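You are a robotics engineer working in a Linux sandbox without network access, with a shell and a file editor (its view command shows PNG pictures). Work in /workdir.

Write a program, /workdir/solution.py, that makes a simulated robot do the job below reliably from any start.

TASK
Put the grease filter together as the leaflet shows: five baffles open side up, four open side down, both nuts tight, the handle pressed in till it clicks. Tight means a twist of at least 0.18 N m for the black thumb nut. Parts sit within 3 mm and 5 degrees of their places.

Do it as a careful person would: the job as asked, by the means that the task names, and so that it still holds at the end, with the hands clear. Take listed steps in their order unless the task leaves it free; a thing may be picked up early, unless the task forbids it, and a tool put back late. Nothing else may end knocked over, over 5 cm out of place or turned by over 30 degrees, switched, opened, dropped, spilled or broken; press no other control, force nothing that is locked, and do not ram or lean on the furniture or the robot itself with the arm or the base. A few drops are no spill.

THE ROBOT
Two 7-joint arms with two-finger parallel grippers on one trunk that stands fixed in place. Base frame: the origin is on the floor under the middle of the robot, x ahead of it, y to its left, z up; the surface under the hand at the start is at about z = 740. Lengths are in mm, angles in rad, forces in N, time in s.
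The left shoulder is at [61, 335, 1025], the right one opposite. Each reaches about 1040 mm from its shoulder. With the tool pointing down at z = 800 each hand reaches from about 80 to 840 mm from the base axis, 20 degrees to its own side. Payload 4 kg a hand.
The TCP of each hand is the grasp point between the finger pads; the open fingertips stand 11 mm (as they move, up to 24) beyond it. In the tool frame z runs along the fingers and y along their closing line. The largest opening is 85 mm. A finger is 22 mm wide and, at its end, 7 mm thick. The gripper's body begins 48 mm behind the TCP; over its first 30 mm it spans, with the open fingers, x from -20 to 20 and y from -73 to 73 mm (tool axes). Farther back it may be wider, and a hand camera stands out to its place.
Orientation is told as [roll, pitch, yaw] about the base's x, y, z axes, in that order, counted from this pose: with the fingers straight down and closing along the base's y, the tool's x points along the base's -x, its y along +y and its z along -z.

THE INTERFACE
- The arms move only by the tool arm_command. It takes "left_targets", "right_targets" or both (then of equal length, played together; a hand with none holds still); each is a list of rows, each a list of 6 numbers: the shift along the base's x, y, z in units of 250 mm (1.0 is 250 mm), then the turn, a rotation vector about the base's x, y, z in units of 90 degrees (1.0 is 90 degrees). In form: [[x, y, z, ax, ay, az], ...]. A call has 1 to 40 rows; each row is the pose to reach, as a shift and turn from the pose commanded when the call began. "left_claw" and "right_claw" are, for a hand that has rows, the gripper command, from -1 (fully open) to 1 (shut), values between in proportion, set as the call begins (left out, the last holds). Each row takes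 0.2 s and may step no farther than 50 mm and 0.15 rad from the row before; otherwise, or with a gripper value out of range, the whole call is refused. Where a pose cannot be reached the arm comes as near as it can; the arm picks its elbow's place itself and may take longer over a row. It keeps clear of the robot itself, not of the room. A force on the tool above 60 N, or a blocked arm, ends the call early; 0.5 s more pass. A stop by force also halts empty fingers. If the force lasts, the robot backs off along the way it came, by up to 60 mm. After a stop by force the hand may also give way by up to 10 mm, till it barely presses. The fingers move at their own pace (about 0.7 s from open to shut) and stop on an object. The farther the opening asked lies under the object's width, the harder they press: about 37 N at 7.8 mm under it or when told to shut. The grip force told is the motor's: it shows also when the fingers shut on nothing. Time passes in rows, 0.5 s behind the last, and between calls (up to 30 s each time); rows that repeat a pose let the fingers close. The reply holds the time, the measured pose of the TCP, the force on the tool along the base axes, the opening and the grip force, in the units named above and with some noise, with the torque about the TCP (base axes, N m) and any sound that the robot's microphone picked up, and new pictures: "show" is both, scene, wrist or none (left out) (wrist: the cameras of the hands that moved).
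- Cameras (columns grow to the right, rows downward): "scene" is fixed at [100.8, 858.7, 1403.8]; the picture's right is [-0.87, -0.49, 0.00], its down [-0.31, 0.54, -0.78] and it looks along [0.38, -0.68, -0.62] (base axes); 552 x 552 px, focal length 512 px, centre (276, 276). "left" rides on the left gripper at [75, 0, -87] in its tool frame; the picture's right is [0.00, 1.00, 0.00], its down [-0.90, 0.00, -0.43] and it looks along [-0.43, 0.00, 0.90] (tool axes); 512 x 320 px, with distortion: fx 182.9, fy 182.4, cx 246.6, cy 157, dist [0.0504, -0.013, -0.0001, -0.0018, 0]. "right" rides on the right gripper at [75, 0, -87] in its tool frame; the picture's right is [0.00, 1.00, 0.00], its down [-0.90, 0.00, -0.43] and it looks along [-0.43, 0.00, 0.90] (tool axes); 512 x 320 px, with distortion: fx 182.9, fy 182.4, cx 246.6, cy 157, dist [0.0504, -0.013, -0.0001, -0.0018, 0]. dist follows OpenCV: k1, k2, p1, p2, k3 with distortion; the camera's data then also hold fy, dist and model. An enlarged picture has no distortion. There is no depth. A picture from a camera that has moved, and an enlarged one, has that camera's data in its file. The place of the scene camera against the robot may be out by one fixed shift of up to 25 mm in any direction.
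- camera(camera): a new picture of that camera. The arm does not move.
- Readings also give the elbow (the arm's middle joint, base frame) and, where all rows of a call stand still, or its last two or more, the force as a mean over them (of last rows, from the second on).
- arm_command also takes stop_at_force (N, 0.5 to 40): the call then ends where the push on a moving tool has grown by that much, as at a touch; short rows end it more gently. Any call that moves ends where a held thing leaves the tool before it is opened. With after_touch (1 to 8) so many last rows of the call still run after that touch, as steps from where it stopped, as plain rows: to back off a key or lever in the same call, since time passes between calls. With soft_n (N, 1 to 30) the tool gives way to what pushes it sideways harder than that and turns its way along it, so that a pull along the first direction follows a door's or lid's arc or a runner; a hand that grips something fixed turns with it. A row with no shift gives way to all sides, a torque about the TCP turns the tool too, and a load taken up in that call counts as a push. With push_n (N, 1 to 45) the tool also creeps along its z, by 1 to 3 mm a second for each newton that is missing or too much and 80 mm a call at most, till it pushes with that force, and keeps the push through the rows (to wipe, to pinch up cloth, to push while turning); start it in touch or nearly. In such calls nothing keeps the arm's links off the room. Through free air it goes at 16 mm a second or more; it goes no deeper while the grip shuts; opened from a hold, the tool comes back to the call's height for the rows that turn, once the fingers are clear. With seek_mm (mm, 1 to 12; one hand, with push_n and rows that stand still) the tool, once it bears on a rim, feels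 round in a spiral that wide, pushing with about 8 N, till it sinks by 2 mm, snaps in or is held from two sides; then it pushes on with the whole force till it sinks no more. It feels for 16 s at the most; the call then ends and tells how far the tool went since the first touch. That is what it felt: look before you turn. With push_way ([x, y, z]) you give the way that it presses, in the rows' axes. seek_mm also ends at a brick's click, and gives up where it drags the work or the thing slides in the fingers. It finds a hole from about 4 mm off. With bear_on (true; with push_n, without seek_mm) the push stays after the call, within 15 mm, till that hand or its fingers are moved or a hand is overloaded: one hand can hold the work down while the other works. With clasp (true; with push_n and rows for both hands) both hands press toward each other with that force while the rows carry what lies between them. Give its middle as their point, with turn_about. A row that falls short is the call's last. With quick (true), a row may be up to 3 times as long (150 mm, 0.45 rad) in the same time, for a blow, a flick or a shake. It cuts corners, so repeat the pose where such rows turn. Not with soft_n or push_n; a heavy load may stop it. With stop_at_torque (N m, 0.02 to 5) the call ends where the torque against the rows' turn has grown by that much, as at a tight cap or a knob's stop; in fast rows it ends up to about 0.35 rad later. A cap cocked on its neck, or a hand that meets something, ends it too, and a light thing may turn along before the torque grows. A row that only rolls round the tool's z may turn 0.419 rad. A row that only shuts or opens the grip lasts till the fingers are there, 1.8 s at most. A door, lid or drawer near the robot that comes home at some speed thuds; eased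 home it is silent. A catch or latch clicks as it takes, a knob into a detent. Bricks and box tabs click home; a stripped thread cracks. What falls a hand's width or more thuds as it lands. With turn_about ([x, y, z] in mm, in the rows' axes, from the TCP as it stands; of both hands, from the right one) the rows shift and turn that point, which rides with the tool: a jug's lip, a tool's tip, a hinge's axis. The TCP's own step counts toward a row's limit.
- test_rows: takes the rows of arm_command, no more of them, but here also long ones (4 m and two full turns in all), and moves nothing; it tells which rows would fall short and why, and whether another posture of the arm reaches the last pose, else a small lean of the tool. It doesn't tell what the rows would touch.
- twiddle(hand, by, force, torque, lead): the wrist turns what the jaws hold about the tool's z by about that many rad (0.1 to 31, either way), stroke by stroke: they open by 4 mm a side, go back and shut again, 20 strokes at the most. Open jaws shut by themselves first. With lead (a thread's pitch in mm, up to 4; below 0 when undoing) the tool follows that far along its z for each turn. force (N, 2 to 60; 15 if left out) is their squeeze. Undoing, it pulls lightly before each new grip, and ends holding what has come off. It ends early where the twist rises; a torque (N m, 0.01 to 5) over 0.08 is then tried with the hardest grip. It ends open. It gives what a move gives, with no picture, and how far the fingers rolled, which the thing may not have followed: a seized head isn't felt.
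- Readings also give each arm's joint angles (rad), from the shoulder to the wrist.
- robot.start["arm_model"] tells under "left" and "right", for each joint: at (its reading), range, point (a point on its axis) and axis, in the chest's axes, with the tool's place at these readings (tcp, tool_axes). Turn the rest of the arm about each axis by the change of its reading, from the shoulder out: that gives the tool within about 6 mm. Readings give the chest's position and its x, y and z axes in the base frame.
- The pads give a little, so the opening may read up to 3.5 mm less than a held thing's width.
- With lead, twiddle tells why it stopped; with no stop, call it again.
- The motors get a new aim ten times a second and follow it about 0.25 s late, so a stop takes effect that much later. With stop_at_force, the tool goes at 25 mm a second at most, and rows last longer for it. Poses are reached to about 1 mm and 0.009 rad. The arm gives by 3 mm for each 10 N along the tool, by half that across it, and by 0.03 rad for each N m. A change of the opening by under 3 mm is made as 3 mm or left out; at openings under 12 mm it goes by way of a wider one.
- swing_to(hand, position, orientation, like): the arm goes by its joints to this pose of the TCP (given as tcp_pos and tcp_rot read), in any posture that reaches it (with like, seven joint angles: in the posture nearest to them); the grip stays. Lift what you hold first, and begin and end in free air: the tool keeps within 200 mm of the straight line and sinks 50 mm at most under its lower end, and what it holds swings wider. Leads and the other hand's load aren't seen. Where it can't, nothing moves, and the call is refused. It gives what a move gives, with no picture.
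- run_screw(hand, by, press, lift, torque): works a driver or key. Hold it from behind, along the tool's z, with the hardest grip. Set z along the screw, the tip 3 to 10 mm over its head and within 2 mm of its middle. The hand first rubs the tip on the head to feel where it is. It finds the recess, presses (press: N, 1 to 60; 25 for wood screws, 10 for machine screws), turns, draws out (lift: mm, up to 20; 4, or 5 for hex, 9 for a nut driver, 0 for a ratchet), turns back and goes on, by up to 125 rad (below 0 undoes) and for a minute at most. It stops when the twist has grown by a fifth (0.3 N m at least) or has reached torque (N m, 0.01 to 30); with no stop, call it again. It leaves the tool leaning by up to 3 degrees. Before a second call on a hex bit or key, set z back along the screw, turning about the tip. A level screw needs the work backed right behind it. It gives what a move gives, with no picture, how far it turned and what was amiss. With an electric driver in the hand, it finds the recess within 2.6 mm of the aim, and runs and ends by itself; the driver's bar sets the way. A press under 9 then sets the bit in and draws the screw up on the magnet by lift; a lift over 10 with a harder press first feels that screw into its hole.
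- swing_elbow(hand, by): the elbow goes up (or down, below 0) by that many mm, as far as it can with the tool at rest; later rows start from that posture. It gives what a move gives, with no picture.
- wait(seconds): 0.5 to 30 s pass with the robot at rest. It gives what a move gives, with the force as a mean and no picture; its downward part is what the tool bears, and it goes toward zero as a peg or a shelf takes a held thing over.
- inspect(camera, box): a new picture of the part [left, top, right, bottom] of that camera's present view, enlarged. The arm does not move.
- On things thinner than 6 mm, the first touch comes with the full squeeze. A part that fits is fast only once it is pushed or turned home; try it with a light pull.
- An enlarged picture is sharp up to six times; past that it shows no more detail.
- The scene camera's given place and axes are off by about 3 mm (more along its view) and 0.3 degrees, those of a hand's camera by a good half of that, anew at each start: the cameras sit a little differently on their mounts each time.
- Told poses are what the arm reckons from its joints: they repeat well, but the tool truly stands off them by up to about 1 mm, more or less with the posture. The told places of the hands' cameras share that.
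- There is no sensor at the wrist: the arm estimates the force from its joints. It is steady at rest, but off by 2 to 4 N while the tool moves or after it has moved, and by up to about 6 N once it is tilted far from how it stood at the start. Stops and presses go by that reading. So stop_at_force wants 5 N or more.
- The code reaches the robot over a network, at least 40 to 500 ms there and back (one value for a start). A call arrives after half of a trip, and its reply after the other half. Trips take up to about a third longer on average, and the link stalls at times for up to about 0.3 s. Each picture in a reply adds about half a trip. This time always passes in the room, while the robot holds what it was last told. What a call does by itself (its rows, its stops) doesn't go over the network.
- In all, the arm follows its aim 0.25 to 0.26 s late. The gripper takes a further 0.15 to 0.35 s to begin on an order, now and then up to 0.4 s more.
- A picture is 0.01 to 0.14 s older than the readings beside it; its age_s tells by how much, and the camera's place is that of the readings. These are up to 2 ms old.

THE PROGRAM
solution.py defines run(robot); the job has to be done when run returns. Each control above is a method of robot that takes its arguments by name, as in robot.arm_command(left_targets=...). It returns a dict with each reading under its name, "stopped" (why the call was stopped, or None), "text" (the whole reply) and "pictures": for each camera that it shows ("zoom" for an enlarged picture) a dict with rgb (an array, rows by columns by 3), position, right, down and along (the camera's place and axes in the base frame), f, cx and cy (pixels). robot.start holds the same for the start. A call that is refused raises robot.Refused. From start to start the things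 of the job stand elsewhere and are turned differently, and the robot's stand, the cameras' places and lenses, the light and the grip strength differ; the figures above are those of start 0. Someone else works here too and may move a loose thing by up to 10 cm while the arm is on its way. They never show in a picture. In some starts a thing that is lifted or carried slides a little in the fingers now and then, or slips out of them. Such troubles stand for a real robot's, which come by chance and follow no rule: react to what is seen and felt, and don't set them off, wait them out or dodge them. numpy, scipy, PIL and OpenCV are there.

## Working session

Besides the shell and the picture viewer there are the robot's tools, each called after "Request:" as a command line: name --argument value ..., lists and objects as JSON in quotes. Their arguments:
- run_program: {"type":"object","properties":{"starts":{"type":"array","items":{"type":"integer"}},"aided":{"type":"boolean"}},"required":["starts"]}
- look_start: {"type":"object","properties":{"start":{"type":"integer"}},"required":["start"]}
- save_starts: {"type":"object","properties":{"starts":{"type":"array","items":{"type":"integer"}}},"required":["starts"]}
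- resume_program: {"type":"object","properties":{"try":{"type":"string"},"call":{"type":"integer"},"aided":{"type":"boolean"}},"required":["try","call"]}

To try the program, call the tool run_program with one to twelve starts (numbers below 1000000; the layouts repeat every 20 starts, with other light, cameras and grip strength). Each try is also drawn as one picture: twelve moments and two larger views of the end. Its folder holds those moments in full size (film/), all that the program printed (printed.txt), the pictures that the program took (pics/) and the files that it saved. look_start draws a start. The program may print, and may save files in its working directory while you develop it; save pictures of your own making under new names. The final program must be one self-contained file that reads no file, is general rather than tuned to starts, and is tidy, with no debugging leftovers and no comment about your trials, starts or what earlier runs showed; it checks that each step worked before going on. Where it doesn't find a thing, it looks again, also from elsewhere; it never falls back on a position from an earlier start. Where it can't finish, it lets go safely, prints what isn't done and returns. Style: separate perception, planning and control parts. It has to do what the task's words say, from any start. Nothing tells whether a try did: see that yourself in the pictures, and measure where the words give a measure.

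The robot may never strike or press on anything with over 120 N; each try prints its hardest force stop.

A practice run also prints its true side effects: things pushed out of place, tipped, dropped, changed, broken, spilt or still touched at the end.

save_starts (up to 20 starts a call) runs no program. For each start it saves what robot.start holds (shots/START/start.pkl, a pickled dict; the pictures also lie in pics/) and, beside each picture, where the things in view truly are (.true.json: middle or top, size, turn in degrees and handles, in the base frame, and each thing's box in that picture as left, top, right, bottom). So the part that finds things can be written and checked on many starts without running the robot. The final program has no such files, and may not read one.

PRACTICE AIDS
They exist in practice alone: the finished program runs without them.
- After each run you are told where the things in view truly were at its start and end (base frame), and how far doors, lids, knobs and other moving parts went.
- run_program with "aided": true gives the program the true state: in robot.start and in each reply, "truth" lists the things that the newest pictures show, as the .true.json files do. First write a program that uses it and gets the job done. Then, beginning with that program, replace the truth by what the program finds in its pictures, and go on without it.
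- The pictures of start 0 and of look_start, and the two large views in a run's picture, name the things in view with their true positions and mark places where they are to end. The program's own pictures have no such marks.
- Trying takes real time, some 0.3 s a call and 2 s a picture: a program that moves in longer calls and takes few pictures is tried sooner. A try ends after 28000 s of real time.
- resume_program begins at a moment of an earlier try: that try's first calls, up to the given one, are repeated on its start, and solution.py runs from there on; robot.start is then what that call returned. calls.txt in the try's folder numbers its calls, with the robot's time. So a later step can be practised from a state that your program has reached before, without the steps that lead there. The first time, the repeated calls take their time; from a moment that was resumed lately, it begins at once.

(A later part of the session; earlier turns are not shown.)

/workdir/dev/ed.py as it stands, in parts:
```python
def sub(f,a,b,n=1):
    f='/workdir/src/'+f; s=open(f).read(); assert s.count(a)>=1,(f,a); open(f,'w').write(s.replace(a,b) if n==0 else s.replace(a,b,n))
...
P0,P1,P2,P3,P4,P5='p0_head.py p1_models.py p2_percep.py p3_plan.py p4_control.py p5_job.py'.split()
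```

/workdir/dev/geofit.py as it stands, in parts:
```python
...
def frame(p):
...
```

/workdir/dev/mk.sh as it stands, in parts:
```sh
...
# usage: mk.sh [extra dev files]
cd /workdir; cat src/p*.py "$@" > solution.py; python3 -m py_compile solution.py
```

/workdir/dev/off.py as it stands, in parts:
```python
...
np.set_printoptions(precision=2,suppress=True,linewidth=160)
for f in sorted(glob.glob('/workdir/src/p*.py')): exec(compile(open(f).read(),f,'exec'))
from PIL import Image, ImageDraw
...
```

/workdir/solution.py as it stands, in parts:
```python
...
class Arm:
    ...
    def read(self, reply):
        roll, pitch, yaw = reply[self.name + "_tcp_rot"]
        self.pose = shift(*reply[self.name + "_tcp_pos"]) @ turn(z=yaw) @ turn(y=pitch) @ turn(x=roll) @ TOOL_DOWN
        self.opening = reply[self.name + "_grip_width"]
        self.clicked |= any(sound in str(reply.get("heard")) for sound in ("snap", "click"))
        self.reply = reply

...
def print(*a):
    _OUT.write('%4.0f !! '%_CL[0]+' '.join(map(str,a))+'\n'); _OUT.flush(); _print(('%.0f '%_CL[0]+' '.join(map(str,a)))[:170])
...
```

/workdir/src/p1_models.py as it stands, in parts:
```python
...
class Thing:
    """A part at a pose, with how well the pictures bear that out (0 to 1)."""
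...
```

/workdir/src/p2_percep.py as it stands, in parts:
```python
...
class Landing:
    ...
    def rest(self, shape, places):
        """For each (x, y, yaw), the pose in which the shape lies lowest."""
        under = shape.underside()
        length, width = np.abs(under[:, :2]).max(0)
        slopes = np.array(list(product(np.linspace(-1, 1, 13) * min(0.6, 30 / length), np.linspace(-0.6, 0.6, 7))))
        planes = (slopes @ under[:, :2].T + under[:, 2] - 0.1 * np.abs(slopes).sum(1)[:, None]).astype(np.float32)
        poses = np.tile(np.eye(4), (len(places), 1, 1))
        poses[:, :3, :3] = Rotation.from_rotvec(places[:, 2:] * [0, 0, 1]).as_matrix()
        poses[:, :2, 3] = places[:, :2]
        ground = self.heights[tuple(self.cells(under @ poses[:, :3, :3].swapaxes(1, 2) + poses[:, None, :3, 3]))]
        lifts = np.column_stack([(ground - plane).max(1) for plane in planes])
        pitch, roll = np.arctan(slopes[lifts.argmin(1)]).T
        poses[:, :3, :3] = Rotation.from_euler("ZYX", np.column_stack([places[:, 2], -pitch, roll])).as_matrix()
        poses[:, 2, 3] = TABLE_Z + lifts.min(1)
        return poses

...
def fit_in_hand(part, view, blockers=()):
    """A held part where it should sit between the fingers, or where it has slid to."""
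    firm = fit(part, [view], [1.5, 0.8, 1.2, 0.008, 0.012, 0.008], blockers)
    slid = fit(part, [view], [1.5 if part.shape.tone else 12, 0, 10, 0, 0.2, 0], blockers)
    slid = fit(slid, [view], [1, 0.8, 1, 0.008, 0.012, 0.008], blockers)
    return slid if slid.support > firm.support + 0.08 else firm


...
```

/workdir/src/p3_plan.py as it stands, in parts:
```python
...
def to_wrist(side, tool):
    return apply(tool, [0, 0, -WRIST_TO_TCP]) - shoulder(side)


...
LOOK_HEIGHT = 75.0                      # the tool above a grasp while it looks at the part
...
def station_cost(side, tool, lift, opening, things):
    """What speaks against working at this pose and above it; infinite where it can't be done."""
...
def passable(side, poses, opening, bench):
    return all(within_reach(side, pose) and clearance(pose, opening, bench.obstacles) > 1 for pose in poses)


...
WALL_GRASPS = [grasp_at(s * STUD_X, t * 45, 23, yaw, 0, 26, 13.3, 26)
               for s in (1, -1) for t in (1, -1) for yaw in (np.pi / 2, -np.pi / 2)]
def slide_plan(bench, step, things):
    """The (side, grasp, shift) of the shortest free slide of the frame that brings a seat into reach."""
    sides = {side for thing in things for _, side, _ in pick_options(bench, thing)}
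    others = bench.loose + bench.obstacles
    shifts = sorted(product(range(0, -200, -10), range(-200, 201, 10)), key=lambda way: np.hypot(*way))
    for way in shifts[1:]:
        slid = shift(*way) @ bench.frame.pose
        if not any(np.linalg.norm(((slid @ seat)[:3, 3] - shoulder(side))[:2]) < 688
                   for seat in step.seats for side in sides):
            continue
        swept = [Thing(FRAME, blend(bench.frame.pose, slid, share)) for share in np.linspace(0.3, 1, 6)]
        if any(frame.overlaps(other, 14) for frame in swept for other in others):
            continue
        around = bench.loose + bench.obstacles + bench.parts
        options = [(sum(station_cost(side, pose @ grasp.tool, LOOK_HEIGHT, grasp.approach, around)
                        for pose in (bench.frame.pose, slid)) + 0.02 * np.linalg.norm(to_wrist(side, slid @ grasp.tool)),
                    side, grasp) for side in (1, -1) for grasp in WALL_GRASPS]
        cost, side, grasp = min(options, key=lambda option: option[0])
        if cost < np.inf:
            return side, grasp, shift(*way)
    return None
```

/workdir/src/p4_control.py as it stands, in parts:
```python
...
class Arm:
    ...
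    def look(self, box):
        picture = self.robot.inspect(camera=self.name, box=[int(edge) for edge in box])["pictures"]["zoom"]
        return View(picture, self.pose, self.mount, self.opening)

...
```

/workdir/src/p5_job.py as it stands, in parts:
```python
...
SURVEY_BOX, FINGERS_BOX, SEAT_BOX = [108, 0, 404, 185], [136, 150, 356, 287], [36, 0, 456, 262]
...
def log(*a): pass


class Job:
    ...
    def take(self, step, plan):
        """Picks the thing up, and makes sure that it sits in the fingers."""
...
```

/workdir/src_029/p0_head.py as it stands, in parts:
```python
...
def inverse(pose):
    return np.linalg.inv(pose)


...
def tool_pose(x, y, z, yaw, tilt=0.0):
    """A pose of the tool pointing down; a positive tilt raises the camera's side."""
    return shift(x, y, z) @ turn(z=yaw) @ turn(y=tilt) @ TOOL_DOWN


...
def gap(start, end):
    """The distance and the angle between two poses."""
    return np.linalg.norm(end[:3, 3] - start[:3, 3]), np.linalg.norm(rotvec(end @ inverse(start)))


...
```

```bash
cd /workdir && sed -n 1,250p src/p5_job.py
```

```text
# ======================================================================================
# The job
# ======================================================================================

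SURVEY_BOX, FINGERS_BOX, SEAT_BOX = [108, 0, 404, 185], [136, 150, 356, 287], [36, 0, 456, 262]
SURVEY_STOPS = [(400, 640), (400, 460), (400, 260), (400, 60), (580, 60), (580, 260), (580, 460), (580, 640)]
NUT_TORQUE, HANDLE_PUSH = 0.3, 32
TRIES = 10                              # for one seat


def log(*a): pass


class Job:
    def __init__(self, robot):
        self.arms = {1: Arm(robot, "left"), -1: Arm(robot, "right")}
        self.steps = leaflet()
        self.bench = Bench()
        self.surveyed = False
        self.held = {}                  # for a side: the grasp, and the thing where it may be put back

    @property
    def clicked(self):
        return any(arm.clicked for arm in self.arms.values())

    # ---- moving about

    def unfold(self, arm):
        """Lifts the arm and brings it into the posture that the planning reckons with."""
        arm.command([placed_at(arm.aim, z=max(1100, arm.aim[2, 3]))], opening=85)
        arm.call("swing_to", position=[400, arm.side * 420, 1100], orientation=[0, 0, arm.side * np.pi / 2],
                 like=[-arm.side * 0.25, 0.1, 0, 1.6, 0, 1.5, 1.8])

    def travel(self, arm, goal, height=TRAVEL_Z, **options):
        middle = (500, 0) if self.bench.middle is None else self.bench.middle
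        arm.move(*route(arm.side, arm.aim, goal, height, middle), rest=1, **options)

    def park(self, arm):
        rest = tool_pose(400, arm.side * 540, 1060, arm.side * np.pi / 2)
        if gap(arm.aim, rest)[0] < 20:
            return
        try:
            self.travel(arm, rest)
        except Trouble:
            self.unfold(arm)
            self.travel(arm, rest)

    def hand(self, side):
        """That arm, with the other one out of its way."""
        self.park(self.arms[-side])
        return self.arms[side]

    # ---- looking

    def sweep(self, arm):
        """Views of that arm's half of the table. The first sweep also finds how the camera is mounted."""
        self.park(arm)
        views, fingers = [], []
        for x, y in SURVEY_STOPS:
            stop = tool_pose(x, arm.side * y, 1060, arm.side * np.pi / 2)
            arm.move(*glide(arm.side, arm.aim, stop), opening=85, rest=1)
            views.append(arm.look(SURVEY_BOX))
            if arm.mount is arm.told_mount and x > 500:
                fingers.append(arm.look(FINGERS_BOX))
        if fingers:
            arm.mount = true_mount(fingers)
        for view in views:
            view.mount = arm.mount
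        self.park(arm)
        return views

    def wanted(self, kind):
        return sum(len(step.seats) for step in self.steps if step.part.kind is kind)

    def survey(self, step):
        """Looks over the whole table."""
        bench = self.bench
        table = TableMap([view for side in (-1, 1) for view in self.sweep(self.hand(side))], (120, -720), (940, 860))
        bench.frame = find_frame(table, bench.frame, bench.parts)
        if bench.middle is None:
            bench.middle = bench.frame.at[:2].copy()
            bench.front = table.front_edge(bench.middle[0] - 140)
        bench.loose = find_loose(table, bench, {kind: self.wanted(kind) for kind in ATTITUDES} | {BLOCK: 1})
        bench.obstacles = find_obstacles(table, bench.loose)
        if step.seats:
            self.search(step, table)
        for last in [thing for thing in bench.released if thing.shape.kind is BAR][-1:]:
            bench.loose = [true_face(thing, last) if thing.shape.kind is BAR else thing for thing in bench.loose]
        log("survey", table, bench.frame, *bench.loose, *bench.obstacles)

    def search(self, step, table):
        """Looks for a missing part: toppled on the table, and from close by where one left the hand."""
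        bench, kind = self.bench, step.part.kind
        present = [thing for thing in bench.loose if thing.shape.kind is kind]
        doubtful = min(present, key=merit) if len(present) == self.wanted(kind) else None
        if doubtful and doubtful.support > 0.58:
            return
        fits = find_toppled(table, bench, kind)
        for lost in [thing for thing in bench.released if thing.shape.kind is kind and not bench.knows(thing)][-2:]:
            side, stops = search_stops(bench, lost.at)
            arm, views = self.hand(side), []
            for stop in stops:
                self.travel(arm, stop, opening=85)
                views.append(arm.look(SURVEY_BOX))
            fits += find_fallen(views or table.views, bench, step, lost.pose)
            log("searched", lost, *views)
        fits = [thing for thing in fits if credible(thing, 0.06) and bench.admits(thing) and not bench.knows(thing)]
        log("strays", *sorted(fits, key=merit)[:-4:-1])
        stray = max(fits, key=merit, default=None)
        if stray and (not doubtful or merit(stray) > merit(doubtful) + 0.06):
            bench.loose = [thing for thing in bench.loose if thing is not doubtful] + [stray]

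    def examine(self, arm, thing, station):
        """Goes to a station over a loose thing, and measures it and its neighbours from close by."""
        bench, views = self.bench, []
        for pose in (side_glance(bench, arm.side, station), station):
            if pose is not None:
                self.travel(arm, pose, opening=60)
                views.append(arm.look_at(thing.corners))
        seen = fit_lying(thing, views, 7 if thing.on_table else 4, bench.around(thing))
        log("examine", *views, seen, inverse(thing.pose) @ seen.pose)
        if not credible(seen):
            bench.refuted.append(thing)
            raise Trouble(f"no {thing.shape.name} is where one was seen")
        thing.shape, thing.pose = seen.shape, seen.pose
        for neighbour in bench.loose:
            if neighbour is not thing and neighbour.overlaps(thing, 35):
                seen = fit(neighbour, views, slack_of(neighbour.shape, 4), bench.around(neighbour))
                if seen.support > 0.5:
                    neighbour.pose = seen.pose

    def sight_frame(self, view, reach, blockers=()):
        """Measures the frame anew in that view."""
        bench = self.bench
        frame = fit(bench.frame, [view], [reach, reach, 1, 0, 0, reach / 150], [*blockers, *bench.parts])
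        log("frame", view, frame, (frame.at - bench.frame.at)[:2])
        if frame.support < 0.35:
            raise Trouble("the frame is not where it was")
        frame.pose[2, 3] = TABLE_Z
        bench.frame = frame

    # ---- taking and letting go

    def close_on(self, arm, thing, grasp):
        """Comes along the fingers, with them open, and grips the thing."""
        tool = thing.pose @ grasp.tool
        arm.move(tool @ shift(z=-42), opening=grasp.approach, rest=2)
        arm.settle(tool @ shift(z=-30))
        arm.probe(tool, 8)
        if (inverse(tool) @ arm.pose)[2, 3] < -2.5:
            raise Trouble(f"the fingers met something on their way to the {thing.shape.name}")
        arm.grip(0)
        self.held[arm.side] = grasp, thing
        log("grip", arm)
        if arm.empty:
            self.bench.refuted.append(thing)
        if not arm.holds(grasp):
            raise Trouble(f"the grip is not as wide as the {thing.shape.name}")

    def release(self, arm):
        if arm.side in self.held:
            grasp, thing = self.held.pop(arm.side)
            if not self.held:
                self.bench.released.append(Thing(thing.shape, arm.pose @ inverse(grasp.tool)))
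            arm.grip(grasp.release)

    def let_go(self):
        """Puts back what the hands hold and lifts them clear."""
        for side, arm in self.arms.items():
            if side in self.held:
                grasp, thing = self.held[side]
                origin = thing.pose @ grasp.tool
                if arm.holds(grasp) and gap(arm.aim, origin)[0] > 12:
                    with suppress(Trouble):
                        self.travel(arm, raised(origin, 60))
                        arm.probe(origin, 6)
                self.release(arm)
            if arm.pose[2, 3] < TRAVEL_Z:
                arm.command([placed_at(arm.aim, z=TRAVEL_Z)])

    def take(self, step, plan):
        """Picks the thing up, and makes sure that it sits in the fingers."""
        arm, thing = self.arms[plan.side], plan.thing
        self.close_on(arm, thing, plan.grasp)
        self.bench.loose.remove(thing)
        if thing.on_table:
            self.bench.vacated.append(thing.pose)
        arm.move(raised(arm.aim, CARRY_HEIGHT), rest=1)
        view = arm.look(SEAT_BOX)
        log("lifted", view, fit_in_hand(Thing(thing.shape, view.tool @ inverse(plan.grasp.tool)), view))
        if held_amiss(Thing(thing.shape, view.tool @ inverse(plan.grasp.tool)), view):
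            raise Trouble(f"the {thing.shape.name} does not sit in the fingers as it should")

    def hand_over(self, step, plan):
        """Turns the part and passes it to the other hand."""
        giver, taker = self.arms[plan.side], self.arms[-plan.side]
        self.travel(giver, plan.meeting)
        part = fit_in_hand(Thing(step.part, giver.pose @ inverse(plan.hold)), giver.look(SEAT_BOX))
        log("held out", part, plan.hold @ inverse(giver.pose) @ part.pose)
        station = part.pose @ plan.second.tool @ shift(z=-55)
        self.travel(taker, station, opening=60)
        try:
            view = taker.look_at(part.corners)
            seen = fit(part, [view], slack_of(step.part, 4, False), [Thing(gripper_shape(giver.opening), giver.pose)])
            log("handover", view, seen, inverse(part.pose) @ seen.pose)
            place = seen.at if seen.support > 0.5 else part.at
            self.close_on(taker, Thing(step.part, placed_at(part.pose, *place)), plan.second)
        except Trouble:
            self.release(taker)
            taker.move(station)
            self.park(taker)
            raise
        self.held[taker.side] = plan.second, spare_place(self.bench, taker.side, step.part, plan.second)
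        self.release(giver)
        self.park(giver)

    # ---- fitting

    def align(self, arm, step, hold, reach):
        """Sees the frame and the held part in one view. Gives the tool's pose in the part's axes."""
        view = arm.look(SEAT_BOX)
        part = Thing(step.part, view.tool @ inverse(hold))
        seen = fit_in_hand(part, view, [thing for thing in self.bench.parts if thing.shape is NUT])
        log("hold", view, seen, inverse(part.pose) @ seen.pose)
        if seen.support < 0.25:
            raise Trouble(f"the {step.part.name} does not sit in the fingers as it should")
        self.sight_frame(view, reach, [seen])
        return inverse(seen.pose) @ view.tool

    def lower(self, arm, step, seat, hold):
        """Carries the part over its seat and lowers it as far as it goes freely. Gives the seated tool pose."""
        bench = self.bench
        arrival = raised(bench.frame.pose @ seat @ hold, carry_lift(step, seat))
        self.travel(arm, arrival, arrival[2, 3])
        for force in (6, 10):
            hold = self.align(arm, step, hold, 7)
            arm.move(raised(bench.frame.pose @ seat @ hold, step.hover), rest=1, stop_at_force=25)
            hold = self.align(arm, step, hold, 2)
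            for pose in way_in(step, bench.frame.pose @ seat, arm.side):
                arm.settle(pose @ hold)
            goal = bench.frame.pose @ seat @ hold
            arm.probe(raised(goal, step.free - 1), force)
            log("lowered", arm, inverse(goal) @ arm.pose)
            if step.free and arm.height_over(goal) > step.free + 2.5:
                arm.command([], rest=2, push_n=9, seek_mm=3, push_way=[0, 0, -1])
                log("sought", arm, inverse(goal) @ arm.pose)
            if arm.height_over(goal) < step.free + 4:
                return goal
            arm.move(raised(goal, carry_lift(step, seat)), rest=1)
        raise Trouble(f"the {step.part.name} does not go into its seat")
```

```bash
cd /workdir && sed -n '251,$p' src/p5_job.py; cat dev/rec.py
```

```text
    def tighten(self, arm, goal):
        """Turns the nut down in short strokes until the twist has risen."""
        turned = 0.0
        while turned < 60:
            reply = arm.call("twiddle", by=STROKE, lead=1.0, torque=NUT_TORQUE)
            turned += max(reply["fingers rolled"], 0.3)
            if reply["stopped"]:
                break
            arm.move(placed_at(goal, *arm.pose[:2, 3]))
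        log("tightened", arm, turned, inverse(goal) @ arm.pose, arm.pose[:2, 3] - goal[:2, 3])
        if "torque asked for" not in (reply["stopped"] or ""):
            raise Trouble("the nut does not come tight")

    def loosen(self, arm, goal):
        """Turns the nut up in short strokes, a few more than its thread has."""
        arm.move(goal @ shift(z=-30), opening=44, rest=2)
        arm.probe(goal, 8)
        for _ in range(25):
            arm.move(goal @ turn(z=STROKE))
            arm.call("twiddle", by=-STROKE, force=30, torque=3 * NUT_TORQUE)
            log("loosened", arm, arm.reply["fingers rolled"])
        arm.move(goal)

    def press(self, arm, goal):
        """Presses the handle in until it clicks or is right down."""
        for options in ({}, {"seek_mm": 2}, {"seek_mm": 3}):
            arm.command([], rest=10, push_n=HANDLE_PUSH, push_way=[0, 0, -1], **options)
            log("pressed", arm, inverse(goal) @ arm.pose)
            if self.clicked or arm.height_over(goal) < 4:
                return
        raise Trouble("the handle does not go in")

    def confirm(self, arm, step, seat, goal):
        """Lifts the hand and makes sure, if need be from a second place, that the part sits in its seat."""
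        bench, station = self.bench, raised(goal, 85)
        for pose in (station, side_glance(bench, arm.side, station)):
            if pose is not None:
                arm.move(pose)
                arm.grip(60)
                view = arm.look(SEAT_BOX)
                self.sight_frame(view, 5, [Thing(step.part, bench.frame.pose @ seat)])
                home, proud = (fit(Thing(step.part, raised(bench.frame.pose @ seat, height)), [view],
                                   slack_of(step.part, 1.8), [bench.frame, *bench.parts]) for height in (0, step.free))
                log("confirm", view, home, inverse(bench.frame.pose @ seat) @ home.pose, proud.support)
                if home.support >= max(0.45, proud.support):
                    return
        raise Trouble(f"the {step.part.name} is not seen in its seat")

    def slide_frame(self, step, things):
        """Draws the frame by its wall to where a seat comes within reach."""
        plan = slide_plan(self.bench, step, things)
        if not plan:
            raise Trouble(f"no way is found to fit the {step.name}")
        side, grasp, way = plan
        log("slide", side, way[:2, 3])
        arm = self.hand(side)
        self.travel(arm, raised(self.bench.frame.pose @ grasp.tool, LOOK_HEIGHT), opening=46)
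        self.sight_frame(arm.look(SEAT_BOX), 5)
        self.close_on(arm, self.bench.frame, grasp)
        try:
            arm.probe(way @ arm.aim, 25)
        finally:
            self.release(arm)
        self.bench.frame.pose = shift(*(arm.pose - self.bench.frame.pose @ grasp.tool)[:2, 3]) @ self.bench.frame.pose
        arm.move(raised(arm.aim, 110))
        self.sight_frame(arm.look(SEAT_BOX), 9)

    def drag_clear(self, thing):
        """Draws a thing that leaves the fingers no room out into the open, if a close look bears that out."""
        plan = drag_plan(self.bench, thing)
        if not plan:
            self.bench.refuted.append(thing)
            raise Trouble(f"the fingers find no room at the {thing.shape.name}")
        side, touch, way = plan
        arm, shape = self.hand(side), thing.shape
        log("drag", side, thing, way[:2, 3])
        self.examine(arm, thing, raised(thing.pose @ touch, LOOK_HEIGHT))
        if thing.shape is not shape or pick_options(self.bench, thing):
            return
        arm.move(raised(thing.pose @ touch, 20), opening=0, rest=4, stop_at_force=25)
        arm.probe(raised(thing.pose @ touch, -4), 6)
        arm.command(between(arm.aim, way @ arm.aim, 5, 1), push_n=8, push_way=[0, 0, -1])
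        arm.move(raised(arm.aim, LOOK_HEIGHT))
        self.surveyed = False

    def fasten(self, arm, step, goal):
        """Drives home the part that the hand holds in its seat, and leaves it there in any case."""
        try:
            if step.part is NUT:
                self.tighten(arm, goal)
            elif step.part is HANDLE:
                self.press(arm, goal)
        finally:
            self.release(arm)

    def bring(self, step, plan):
        """Brings a thing to its seat and fastens it, with a new grip if it has slid toward the fingertips.

        Gives the arm that did so and its seated pose.
        """
        self.take(step, plan)
        arm, hold = self.arms[plan.side], plan.hold
        if plan.second:
            self.hand_over(step, plan)
            arm, hold = self.arms[-plan.side], plan.second.tool
        goal = self.lower(arm, step, plan.turned, hold)
        seat = self.bench.frame.pose @ plan.turned
        if step.free and goal[2, 3] > (seat @ hold)[2, 3] + 4:
            self.release(arm)
            self.close_on(arm, Thing(step.part, raised(seat, step.free)), replace(plan.second or plan.grasp, tool=hold))
            goal = seat @ hold
        self.fasten(arm, step, goal)
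        return arm, goal

    def resume(self, step, plan):
        """Goes on with a thing that lies in its seat already. Gives the arm and its seated pose."""
        arm, seat = self.arms[plan.side], self.bench.frame.pose @ plan.turned
        self.bench.loose.remove(plan.thing)
        if step.free:
            height = np.clip((plan.thing.pose @ step.laid(plan.thing))[2, 3] - seat[2, 3], 0, step.free)
            self.close_on(arm, Thing(step.part, raised(seat, height)), plan.grasp)
            self.fasten(arm, step, seat @ plan.hold)
        return arm, seat @ plan.hold

    def fit_one(self, step):
        """Fills one seat of the step, or else makes ready for that."""
        bench = self.bench
        things = next_things(bench, step, self.wanted(step.part.kind))
        if not things:
            raise Trouble(f"no part for the {step.name} is to be seen")
        plan = next_plan(bench, step, things, step.seats, (1, -1))
        if not plan:
            free = any(pick_options(bench, thing) for thing in things)
            return self.slide_frame(step, things) if free else self.drag_clear(things[0])
        log("plan", plan)
        thing, shape = plan.thing, plan.thing.shape
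        self.examine(self.hand(plan.side), thing, plan.station(bench))
        closer = next_plan(bench, step, [thing], [plan.seat], [plan.side])
        bench.tried.append((plan.side, (closer or plan).grasp))
        if not closer or (thing.shape is not shape and thing.on_table):
            return None
        if max(np.divide(gap(self.arms[plan.side].aim, closer.station(bench)), (10, 0.1))) > 1:
            self.travel(self.arms[plan.side], closer.station(bench))
        arm, goal = (self.resume if closer.in_seat else self.bring)(step, closer)
        self.confirm(arm, step, closer.turned, goal)
        step.seats = [seat for seat in step.seats if seat is not closer.seat]
        bench.seated.append((step.part, closer.seat))
        bench.tried, bench.refuted = [], []

    def take_back(self, step):
        """Takes the part that was fitted last out of the frame again, and lays it aside."""
        bench, seat = self.bench, self.bench.seated[-1][1]
        plan = seat_plan(bench, replace(step, seats=[seat]), bench.parts[-1], (1, -1))
        if not plan:
            raise Trouble(f"the {step.part.name} is out of reach")
        arm = self.hand(plan.side)
        self.travel(arm, plan.station(bench), opening=60)
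        self.sight_frame(arm.look(SEAT_BOX), 5)
        part = Thing(step.part, bench.frame.pose @ plan.turned)
        if step.part is NUT:
            self.loosen(arm, part.pose @ plan.hold)
            part.pose = raised(part.pose, step.free)
        self.close_on(arm, part, plan.grasp)
        drawn = raised(part.pose @ plan.hold, 12)
        arm.probe(drawn, 7)
        log("drawn", arm, arm.height_over(drawn))
        if arm.height_over(drawn) < -4:
            self.release(arm)
            raise Trouble(f"the {step.part.name} does not come out")
        bench.seated.pop()
        step.seats.append(seat)
        bench.loose.append(spare_place(bench, arm.side, step.part, plan.grasp))
        self.held[arm.side] = plan.grasp, bench.loose[-1]
        self.let_go()

    def persist(self, step, action):
        """Fills or empties a seat of the step by that action, looking the table over anew after each setback."""
        count = len(step.seats)
        for _ in range(TRIES):
            try:
                if not self.surveyed:
                    self.survey(step)
                    self.surveyed = True
                action(step)
            except Trouble as trouble:
                print(f"Setback with the {step.name}: {trouble}")
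                self.surveyed = False
                self.let_go()
            if len(step.seats) != count:
                return
        raise Trouble(f"too many setbacks with the {step.name}")

    def fill_seats(self):
        for step in self.steps:
            while step.seats:
                self.persist(step, self.fit_one)

    def free_bar(self):
        """Undoes the steps after the clamp bar, and notes that it lies upside down."""
        bench, (bar, nuts, handle) = self.bench, self.steps[-3:]
        for step in (handle, nuts, nuts):
            self.persist(step, self.take_back)
        bench.released.append(Thing(BAR_OVER, bench.parts[-1].pose))
        bar.seats.append(bench.seated.pop()[1])
        self.surveyed = False

    def assemble(self):
        """Follows the leaflet. The bar's catches take the handle from one face only, so a bar that
        lets it go right down without a click is turned over."""
        for side in (-1, 1):
            self.unfold(self.arms[side])
        self.fill_seats()
        for _ in range(2):
            if not self.clicked:
                print("The handle went in without a click: turning the clamp bar over.")
                self.free_bar()
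                self.fill_seats()

    def finish(self):
        self.let_go()
        for arm in self.arms.values():
            self.park(arm)


def run(robot):
    job = Job(robot)
    for part in (job.assemble, job.finish):
        try:
            part()
        except Trouble as trouble:
            print(f"Given up: {trouble}")
    missing = [step.name for step in job.steps if step.seats or (step.part is HANDLE and not job.clicked)]
    print("Not done: " + "; ".join(missing) if missing else "The filter is assembled.")

# ---- dev recording
import pickle, time
np.set_printoptions(precision=1,suppress=True,linewidth=200)
_look=Arm.look; _N=[0]; _OUT=open('log.txt','w'); _T0=time.time(); _CL=[0]; _NC=[0]
def _rlook(self,box):
    v=_look(self,box); _N[0]+=1; v.n=_N[0]
    pickle.dump(dict(picture=v.picture,tool=v.tool,mount=v.mount,opening=self.opening,name=self.name),open('v%03d.pkl'%v.n,'wb'))
    return v
Arm.look=_rlook
_read=Arm.read
def _rread(self,r):
    _read(self,r); _CL[0]=r['clock']
    if r.get('heard'): _OUT.write('   HEARD %s t=%.0f\n'%(r['heard'],r['clock']))
Arm.read=_rread
def d6(T): return np.r_[T[:3,3],np.degrees(rotvec(T))]
def _fmt(x):
    if isinstance(x,Thing): return '<%s %s %.1f s=%.2f>'%(x.shape.name.replace('baffle, open side ',''),x.at,np.degrees(heading(x.pose)),x.support)+('' if x.pose[2,2]>0.999 else '(up %s)'%(100*x.pose[2,:2]).round())
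    if isinstance(x,View): return '#%d'%x.n
    if isinstance(x,TableMap): return '#%d-%d'%(x.views[0].n,x.views[-1].n)
    if isinstance(x,Arm): return '%s %s w=%.1f F=%s %s'%(x.name[0],x.pose[:3,3],x.opening,x.reply[x.name+'_wrist_force'],(x.reply['stopped'] or '')[-50:] if 'was asked' not in (x.reply['stopped'] or '') else 'touch')
    if isinstance(x,Plan): return 'side %d cost %.1f %s grasp %s tilt %.0f w %.0f seat %s'%(x.side,x.cost,_fmt(x.thing),apply(x.grasp.tool,[0,0,23]),np.degrees(np.arccos(min(1,-x.grasp.tool[2,2]))),x.grasp.width,x.seat[:3,3])+(' handover' if x.second else '')+(' in seat' if x.in_seat else '')
    if isinstance(x,np.ndarray) and x.shape==(4,4): return str(d6(x))
    if isinstance(x,float): return '%.2f'%x
    return str(x)
def log(*a):
    if a[0]=='settle': _OUT.write('       ~%s\n'%_fmt(a[1])); return
    _OUT.write('%4.0f '%_CL[0]+('\n     ' if a[0]=='survey' else ' ').join(_fmt(x) for x in a if x is not None)+'\n'); _OUT.flush()
    for v in a:
        if isinstance(v,View) and len(getattr(v,'noted',[]))<6:
            v.noted=getattr(v,'noted',[])+[(t.shape.name,t.pose.copy(),t.support) for t in a if isinstance(t,Thing)][:1]
            pickle.dump(v.noted,open('v%03d.things'%v.n,'wb'))
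        if isinstance(v,TableMap):
            pickle.dump(([w.n for w in v.views],[w.mount for w in v.views],[(t.shape.name,t.pose.copy(),t.support,t.shape.boxes) for t in a if isinstance(t,Thing)]),open('survey%03d.pkl'%v.views[0].n,'wb'))
_print=print
def print(*a):
    _OUT.write('%4.0f !! '%_CL[0]+' '.join(map(str,a))+'\n'); _OUT.flush(); _print(('%.0f '%_CL[0]+' '.join(map(str,a)))[:170])
_run=run
def run(robot):
    _run(robot); _print('real %.0f s, cpu %.0f s, %d pictures'%(time.time()-_T0,time.process_time(),_N[0]))
_ff=find_fallen
def find_fallen(views,bench,step,start):
    pickle.dump(dict(ns=[v.n for v in views],mount=views[0].mount,part=step.part.name,step=step.name,seats=step.seats,start=start,frame=bench.frame.pose,seated=[(s.name,p) for s,p in bench.seated],loose=[(t.shape.name,t.pose) for t in bench.loose]),open('fallen%03d.pkl'%views[0].n,'wb'))
    return _ff(views,bench,step,start)
```

```bash
cd /workdir && cp -r src src_034 && cat > dev/clean.py <<'E'
"""Builds solution.py from src without the log calls."""
import ast, glob, re
text = "".join(open(p).read() for p in sorted(glob.glob('/workdir/src/p*.py')))
tree = ast.parse(text); lines = text.split("\n"); drop = set()
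for n in ast.walk(tree):
    if (isinstance(n, ast.Expr) and isinstance(n.value, ast.Call) and getattr(n.value.func, 'id', '') == 'log') or (isinstance(n, ast.FunctionDef) and n.name == 'log'):
        drop |= set(range(n.lineno - 1, n.end_lineno))
text = "\n".join(l for i, l in enumerate(lines) if i not in drop)
text = re.sub(r"\n{4,}", "\n\n\n", text).rstrip() + "\n"
open('/workdir/solution.py', 'w').write(text)
compile(text, 'solution.py', 'exec')
tree = ast.parse(text)
# unused arguments, locals, and top-level names
for f in ast.walk(tree):
    if isinstance(f, ast.FunctionDef):
        used = {n.id for n in ast.walk(f) if isinstance(n, ast.Name) and isinstance(n.ctx, ast.Load)}
        stored = {n.id for n in ast.walk(f) if isinstance(n, ast.Name) and isinstance(n.ctx, ast.Store)} | {a.arg for a in f.args.args}
        un = stored - used - {'_', 'self'}
        if un: print('unused in', f.name, un)
words = re.findall(r"\w+", text)
from collections import Counter
c = Counter(words)
for n in ast.walk(tree):
    if isinstance(n, (ast.FunctionDef, ast.ClassDef)) and c[n.name] < 2: print('never used', n.name)
for n in tree.body:
    if isinstance(n, ast.Assign):
        for t in ast.walk(n.targets[0]):
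            if isinstance(t, ast.Name) and c[t.id] < 2: print('never used', t.id)
    if isinstance(n, (ast.Import, ast.ImportFrom)):
        for a in n.names:
            if c[a.asname or a.name] < 2: print('import unused', a.name)
for i, l in enumerate(text.split("\n")):
    if len(l) > 120: print(i + 1, len(l), l)
print(len(text.split("\n")), 'lines')
E
python3 dev/clean.py; grep -n "log\b" solution.py; python3 -m pyflakes solution.py 2>&1 | head; cat dev/ed.py
```

```text
unused in __init__ {'layers'}
unused in rest {'width'}
unused in take {'step'}
never used run
764 128         return (self.edges[layers, 0, rows, columns] * double.real + self.edges[layers, 1, rows, columns] * double.imag).mean(1)
829 123     return support < 0.35 or any(other.support > support + 0.08 and gap(other.pose, part.pose)[0] > 12 for other in others)
902 122     stops = [pose, backed, tool_pose(*backed[:3, 3], yaw, -np.arccos(-pose[2, 2])), tool_pose(400, side * 400, 1000, yaw)]
1245 123     options = {side: [tool_pose(min(place[0] + x, bench.middle[0] + 60), place[1] + side * (50 + y), 930, side * np.pi / 2)
1289 121                         for pose in (bench.frame.pose, slid)) + 0.02 * np.linalg.norm(to_wrist(side, slid @ grasp.tool)),
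1861 lines
python3.13: No module named pyflakes
def sub(f,a,b,n=1):
    f='/workdir/src/'+f; s=open(f).read(); assert s.count(a)>=1,(f,a); open(f,'w').write(s.replace(a,b) if n==0 else s.replace(a,b,n))
def span(f,a,b,new):
    f='/workdir/src/'+f; s=open(f).read(); i=s.index(a); j=s.index(b,i+1) if b else len(s); open(f,'w').write(s[:i]+new+s[j:])
P0,P1,P2,P3,P4,P5='p0_head.py p1_models.py p2_percep.py p3_plan.py p4_control.py p5_job.py'.split()
```

```bash
cd /workdir && python3 - <<'E'
exec(open('/workdir/dev/ed.py').read())
sub(P2,"""        return (self.edges[layers, 0, rows, columns] * double.real + self.edges[layers, 1, rows, columns] * double.imag).mean(1)
""","""        cosine, sine = (self.edges[layers, part, rows, columns] for part in (0, 1))
        return (cosine * double.real + sine * double.imag).mean(1)
""")
sub(P2,"""    return support < 0.35 or any(other.support > support + 0.08 and gap(other.pose, part.pose)[0] > 12 for other in others)""",
"""    return support < 0.35 or any(other.support > support + 0.08 and gap(other.pose, part.pose)[0] > 12
                                 for other in others)""")
sub(P2,"        length, width = np.abs(under[:, :2]).max(0)\n","        length = np.abs(under[:, 0]).max()\n")
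sub(P3,"""    stops = [pose, backed, tool_pose(*backed[:3, 3], yaw, -np.arccos(-pose[2, 2])), tool_pose(400, side * 400, 1000, yaw)]
""","""    unrolled = tool_pose(*backed[:3, 3], yaw, -np.arccos(-pose[2, 2]))
    stops = [pose, backed, unrolled, tool_pose(400, side * 400, 1000, yaw)]
""")
sub(P3,"""    options = {side: [tool_pose(min(place[0] + x, bench.middle[0] + 60), place[1] + side * (50 + y), 930, side * np.pi / 2)
                      for x, y in ((-70, 70), (-70, -70), (50, -70), (50, 70))] for side in (1, -1)}
    options = {side: [pose for pose in poses if passable(side, [pose], 85, bench)] for side, poses in options.items()}
    return max(options.items(), key=lambda option: (len(option[1]), option[0] * place[1]))
""","""    def stops(side):
        poses = [tool_pose(min(place[0] + x, bench.middle[0] + 60), place[1] + side * y, 930, side * np.pi / 2)
                 for x, y in ((-70, 120), (-70, -20), (50, -20), (50, 120))]
        return [pose for pose in poses if passable(side, [pose], 85, bench)]

    return max(((side, stops(side)) for side in (1, -1)), key=lambda option: (len(option[1]), option[0] * place[1]))
""")
sub(P3,"""        options = [(sum(station_cost(side, pose @ grasp.tool, LOOK_HEIGHT, grasp.approach, around)
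                        for pose in (bench.frame.pose, slid)) + 0.02 * np.linalg.norm(to_wrist(side, slid @ grasp.tool)),
                    side, grasp) for side in (1, -1) for grasp in WALL_GRASPS]
""","""        options = [(0.02 * np.linalg.norm(to_wrist(side, slid @ grasp.tool))
                    + sum(station_cost(side, pose @ grasp.tool, LOOK_HEIGHT, grasp.approach, around)
                          for pose in (bench.frame.pose, slid)), side, grasp)
                   for side in (1, -1) for grasp in WALL_GRASPS]
""")
sub(P5,"def take(self, step, plan):","def take(self, plan):")
sub(P5,"self.take(step, plan)","self.take(plan)")
sub(P5,"""        view = arm.look(SEAT_BOX)
        log("lifted", view, fit_in_hand(Thing(thing.shape, view.tool @ inverse(plan.grasp.tool)), view))
""","""        view = arm.look(SEAT_BOX)
        log("lifted", view, fit_in_hand(Thing(thing.shape, view.tool @ inverse(plan.grasp.tool)), view))
""")
E
python3 dev/clean.py; cat runs/0[23]*/log.txt | grep HEARD | sed 's/t=.*//' | sort | uniq -c; grep -B3 -A3 HEARD runs/030*/log.txt | grep -i -B3 -A3 "snap\|click" | grep -v "~" | cut -c1-190 | head -60
```

```text
unused in __init__ {'layers'}
never used run
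1867 lines
     19    HEARD snap 
      3    HEARD thud 
runs/030_start44/log.txt-1188 frame #105 <frame [526.4  30.3 739.7] 178.4 s=0.86> [-0.2 -0.2]
runs/030_start44/log.txt-1190 lowered r [526.9  30.3 834. ] w=14.0 F=[-0.5, 0.5, 1.2]  [ 0.2  0.1 -7.8  0.1  0.  -0.1]
runs/030_start44/log.txt:   HEARD snap t=1192
runs/030_start44/log.txt-1192 pressed r [526.6  30.7 826.1] w=14.0 F=[-9.5, -5.7, 31.6]  [-0.1 -0.4  0.1  0.2  0.  -0.1]
runs/030_start44/log.txt-1198 frame #106 <frame [526.6  30.1 740. ] 178.4 s=0.90> [ 0.2 -0.2]
runs/030_start44/log.txt-1198 confirm #106 <handle, upright [526.1  30.2 782.4] 178.4 s=0.96> [ 0.5 -0.1  0.   0.   0.   0. ]
--
runs/030_start48/log.txt-1371 lowered r [544.6  74.8 834.9] w=14.0 F=[-0.8, 0.3, 1.1]  [-0.1  0.1 -8.   0.   0.2  0.1]
runs/030_start48/log.txt:   HEARD snap t=1373
runs/030_start48/log.txt-1373 pressed r [544.2  74.6 826.8] w=14.0 F=[-13.2, -8.9, 31.7]  [ 0.1  0.5  0.1  0.1 -0.4  0.1]
runs/030_start48/log.txt-1379 frame #164 <frame [544.7  74.6 739.9] 96.2 s=0.88> [0.1 0. ]
runs/030_start48/log.txt-1379 confirm #164 <handle, upright [544.2  74.9 782.4] 96.1 s=0.93> [ 0.4  0.5  0.   0.   0.  -0.1]
--
runs/030_start50/log.txt-1135 frame #103 <frame [660.1  54.2 740.1] 90.2 s=0.85> [-0.2  0.2]
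runs/030_start50/log.txt-1138 lowered l [660.   54.5 834.8] w=13.9 F=[0.8, 0.4, -0.8]  [-0.4 -0.2 -8.  -0.1  0.1  0.1]
runs/030_start50/log.txt:   HEARD snap t=1140
runs/030_start50/log.txt-1140 pressed l [660.7  55.5 827. ] w=13.9 F=[-12.3, 7.3, 32.6]  [ 0.6  0.5 -0.2 -0.3 -0.3  0.1]
runs/030_start50/log.txt-1146 frame #104 <frame [660.4  53.8 740. ] 90.3 s=0.86> [ 0.3 -0.4]
runs/030_start50/log.txt-1146 confirm #104 <handle, upright [660.6  53.5 782.4] 90.1 s=0.86> [-0.3 -0.2  0.   0.   0.  -0.2]
--
runs/030_start52/log.txt-1377 frame #139 <frame [499.7 -26.3 740. ] 88.3 s=0.81> [-0.1  0.1]
runs/030_start52/log.txt-1380 lowered r [500.  -26.1 834.6] w=14.1 F=[-0.7, 0.7, 0.5]  [-0.1 -0.1 -7.8  0.  -0.1  0.2]
runs/030_start52/log.txt:   HEARD snap t=1382
runs/030_start52/log.txt-1382 pressed r [499.8 -25.1 826.2] w=14.1 F=[-9.4, -4.6, 33.0]  [-1.1  0.2  0.6  0.3 -0.3  0.2]
runs/030_start52/log.txt-1389 frame #140 <frame [499.9 -27.1 739.9] 88.3 s=0.85> [ 0.1 -0.9]
runs/030_start52/log.txt-1389 confirm #140 <handle, upright [499.7 -26.3 782.4] 88.2 s=0.92> [ 0.8  0.2  0.   0.   0.  -0.1]
--
runs/030_start53/log.txt-1180 lowered l [545.  125.8 835.7] w=14.1 F=[0.6, -2.3, 5.6]  [ 0.2 -0.1 -9.4  0.3  0.4 -0.3]
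runs/030_start53/log.txt-1182 pressed l [545.  125.6 835.5] w=14.1 F=[-8.5, 1.8, 29.5]  [ 0.2  0.1 -9.2  0.3  0.4 -0.4]
runs/030_start53/log.txt:   HEARD snap t=1185
runs/030_start53/log.txt-1185 pressed l [542.9 125.6 826.5] w=14.1 F=[-0.5, -0.1, 2.0]  sides; the commanded pose is now the measured one [-1.8  0.6 -0.2 -0.1 -0.6 -0.1]
runs/030_start53/log.txt-1189 frame #120 <frame [543.4 125.7 740.2] 164.9 s=0.90> [-0.6 -0. ]
runs/030_start53/log.txt-1189 confirm #120 <handle, upright [542.8 126.  782.4] 164.7 s=0.95> [ 0.7 -0.   0.   0.   0.  -0.1]
--
runs/030_start54/log.txt-1280 lowered l [607.2 203.2 835.7] w=14.0 F=[1.1, -1.1, 2.9]  [ 0.4  0.4 -9.   0.2  0.3  0.1]
runs/030_start54/log.txt-1282 pressed l [607.2 203.1 835.6] w=14.0 F=[-8.3, 0.8, 30.8]  [ 0.4  0.5 -8.9  0.1  0.5  0.1]
runs/030_start54/log.txt:   HEARD snap t=1285
runs/030_start54/log.txt-1285 pressed l [604.3 203.7 826.5] w=14.0 F=[0.1, -0.5, 2.5]  sides; the commanded pose is now the measured one [-2.5  0.1  0.2 -0.2 -0.2 -0.1]
runs/030_start54/log.txt-1291 frame #106 <frame [605.6 203.1 739.5] 175.7 s=0.88> [-0.5 -0.5]
runs/030_start54/log.txt-1291 confirm #106 <handle, upright [604.7 203.5 782.4] 175.7 s=0.96> [ 0.9 -0.4  0.   0.   0.  -0.1]
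--
runs/030_start55/log.txt-1259 lowered r [421.2 111.  834.7] w=13.9 F=[-0.1, 3.5, 0.7]  [-0.3  0.1 -7.7 -0.2  0.2 -0. ]
runs/030_start55/log.txt:   HEARD snap t=1262
runs/030_start55/log.txt-1262 pressed r [421.6 111.5 826.9] w=13.9 F=[-5.1, -3.1, 31.9]  [-0.8 -0.3  0.1 -0.1  0.  -0. ]
runs/030_start55/log.txt-1268 frame #104 <frame [421.2 111.  739.8] 89.2 s=0.89> [ 0.1 -0. ]
runs/030_start55/log.txt-1268 confirm #104 <handle, upright [421.2 111.4 782.4] 89.2 s=0.92> [ 0.4 -0.   0.   0.   0.  -0. ]
--
runs/030_start56/log.txt-1167 lowered r [601.5 -60.6 834.9] w=14.0 F=[-0.4, 2.3, 0.1]  [ 0.3 -0.3 -7.4 -0.1  0.1 -0.2]
runs/030_start56/log.txt:   HEARD snap t=1169
runs/030_start56/log.txt-1169 pressed r [601.9 -60.8 827.1] w=14.0 F=[-10.8, -5.8, 31.9]  [ 0.4 -0.7  0.4  0.1 -0.2 -0. ]
runs/030_start56/log.txt-1175 frame #104 <frame [601.3 -60.2 739.5] 87.0 s=0.90> [ 0.2 -0.1]
runs/030_start56/log.txt-1175 confirm #104 <handle, upright [601.6 -60.5 782.4] 87.0 s=0.93> [-0.2 -0.3  0.   0.   0.   0. ]
--
runs/030_start58/log.txt-1494 lowered r [450.   58.9 834.9] w=13.9 F=[0.8, 0.4, 1.1]  [-0.3  0.2 -7.8  0.1 -0.2  0.2]
runs/030_start58/log.txt:   HEARD snap t=1497
runs/030_start58/log.txt-1497 pressed r [450.1  59.  827.3] w=13.9 F=[-5.6, -7.6, 32.4]  [-0.4  0.3 -0.2  0.1 -0.2  0.2]
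runs/030_start58/log.txt-1503 frame #144 <frame [450.1  58.8 740.3] 1.4 s=0.90> [-0.1  0.1]
runs/030_start58/log.txt-1503 confirm #144 <handle, upright [450.6  58.9 782.4] 1.3 s=0.95> [ 0.5  0.1  0.   0.   0.  -0.1]
--
runs/030_start59/log.txt-2118 lowered r [544.   85.  833.7] w=14.0 F=[-0.4, -0.8, 2.3]  [-0.5  0.3 -7.   0.2  0.3  0. ]
```

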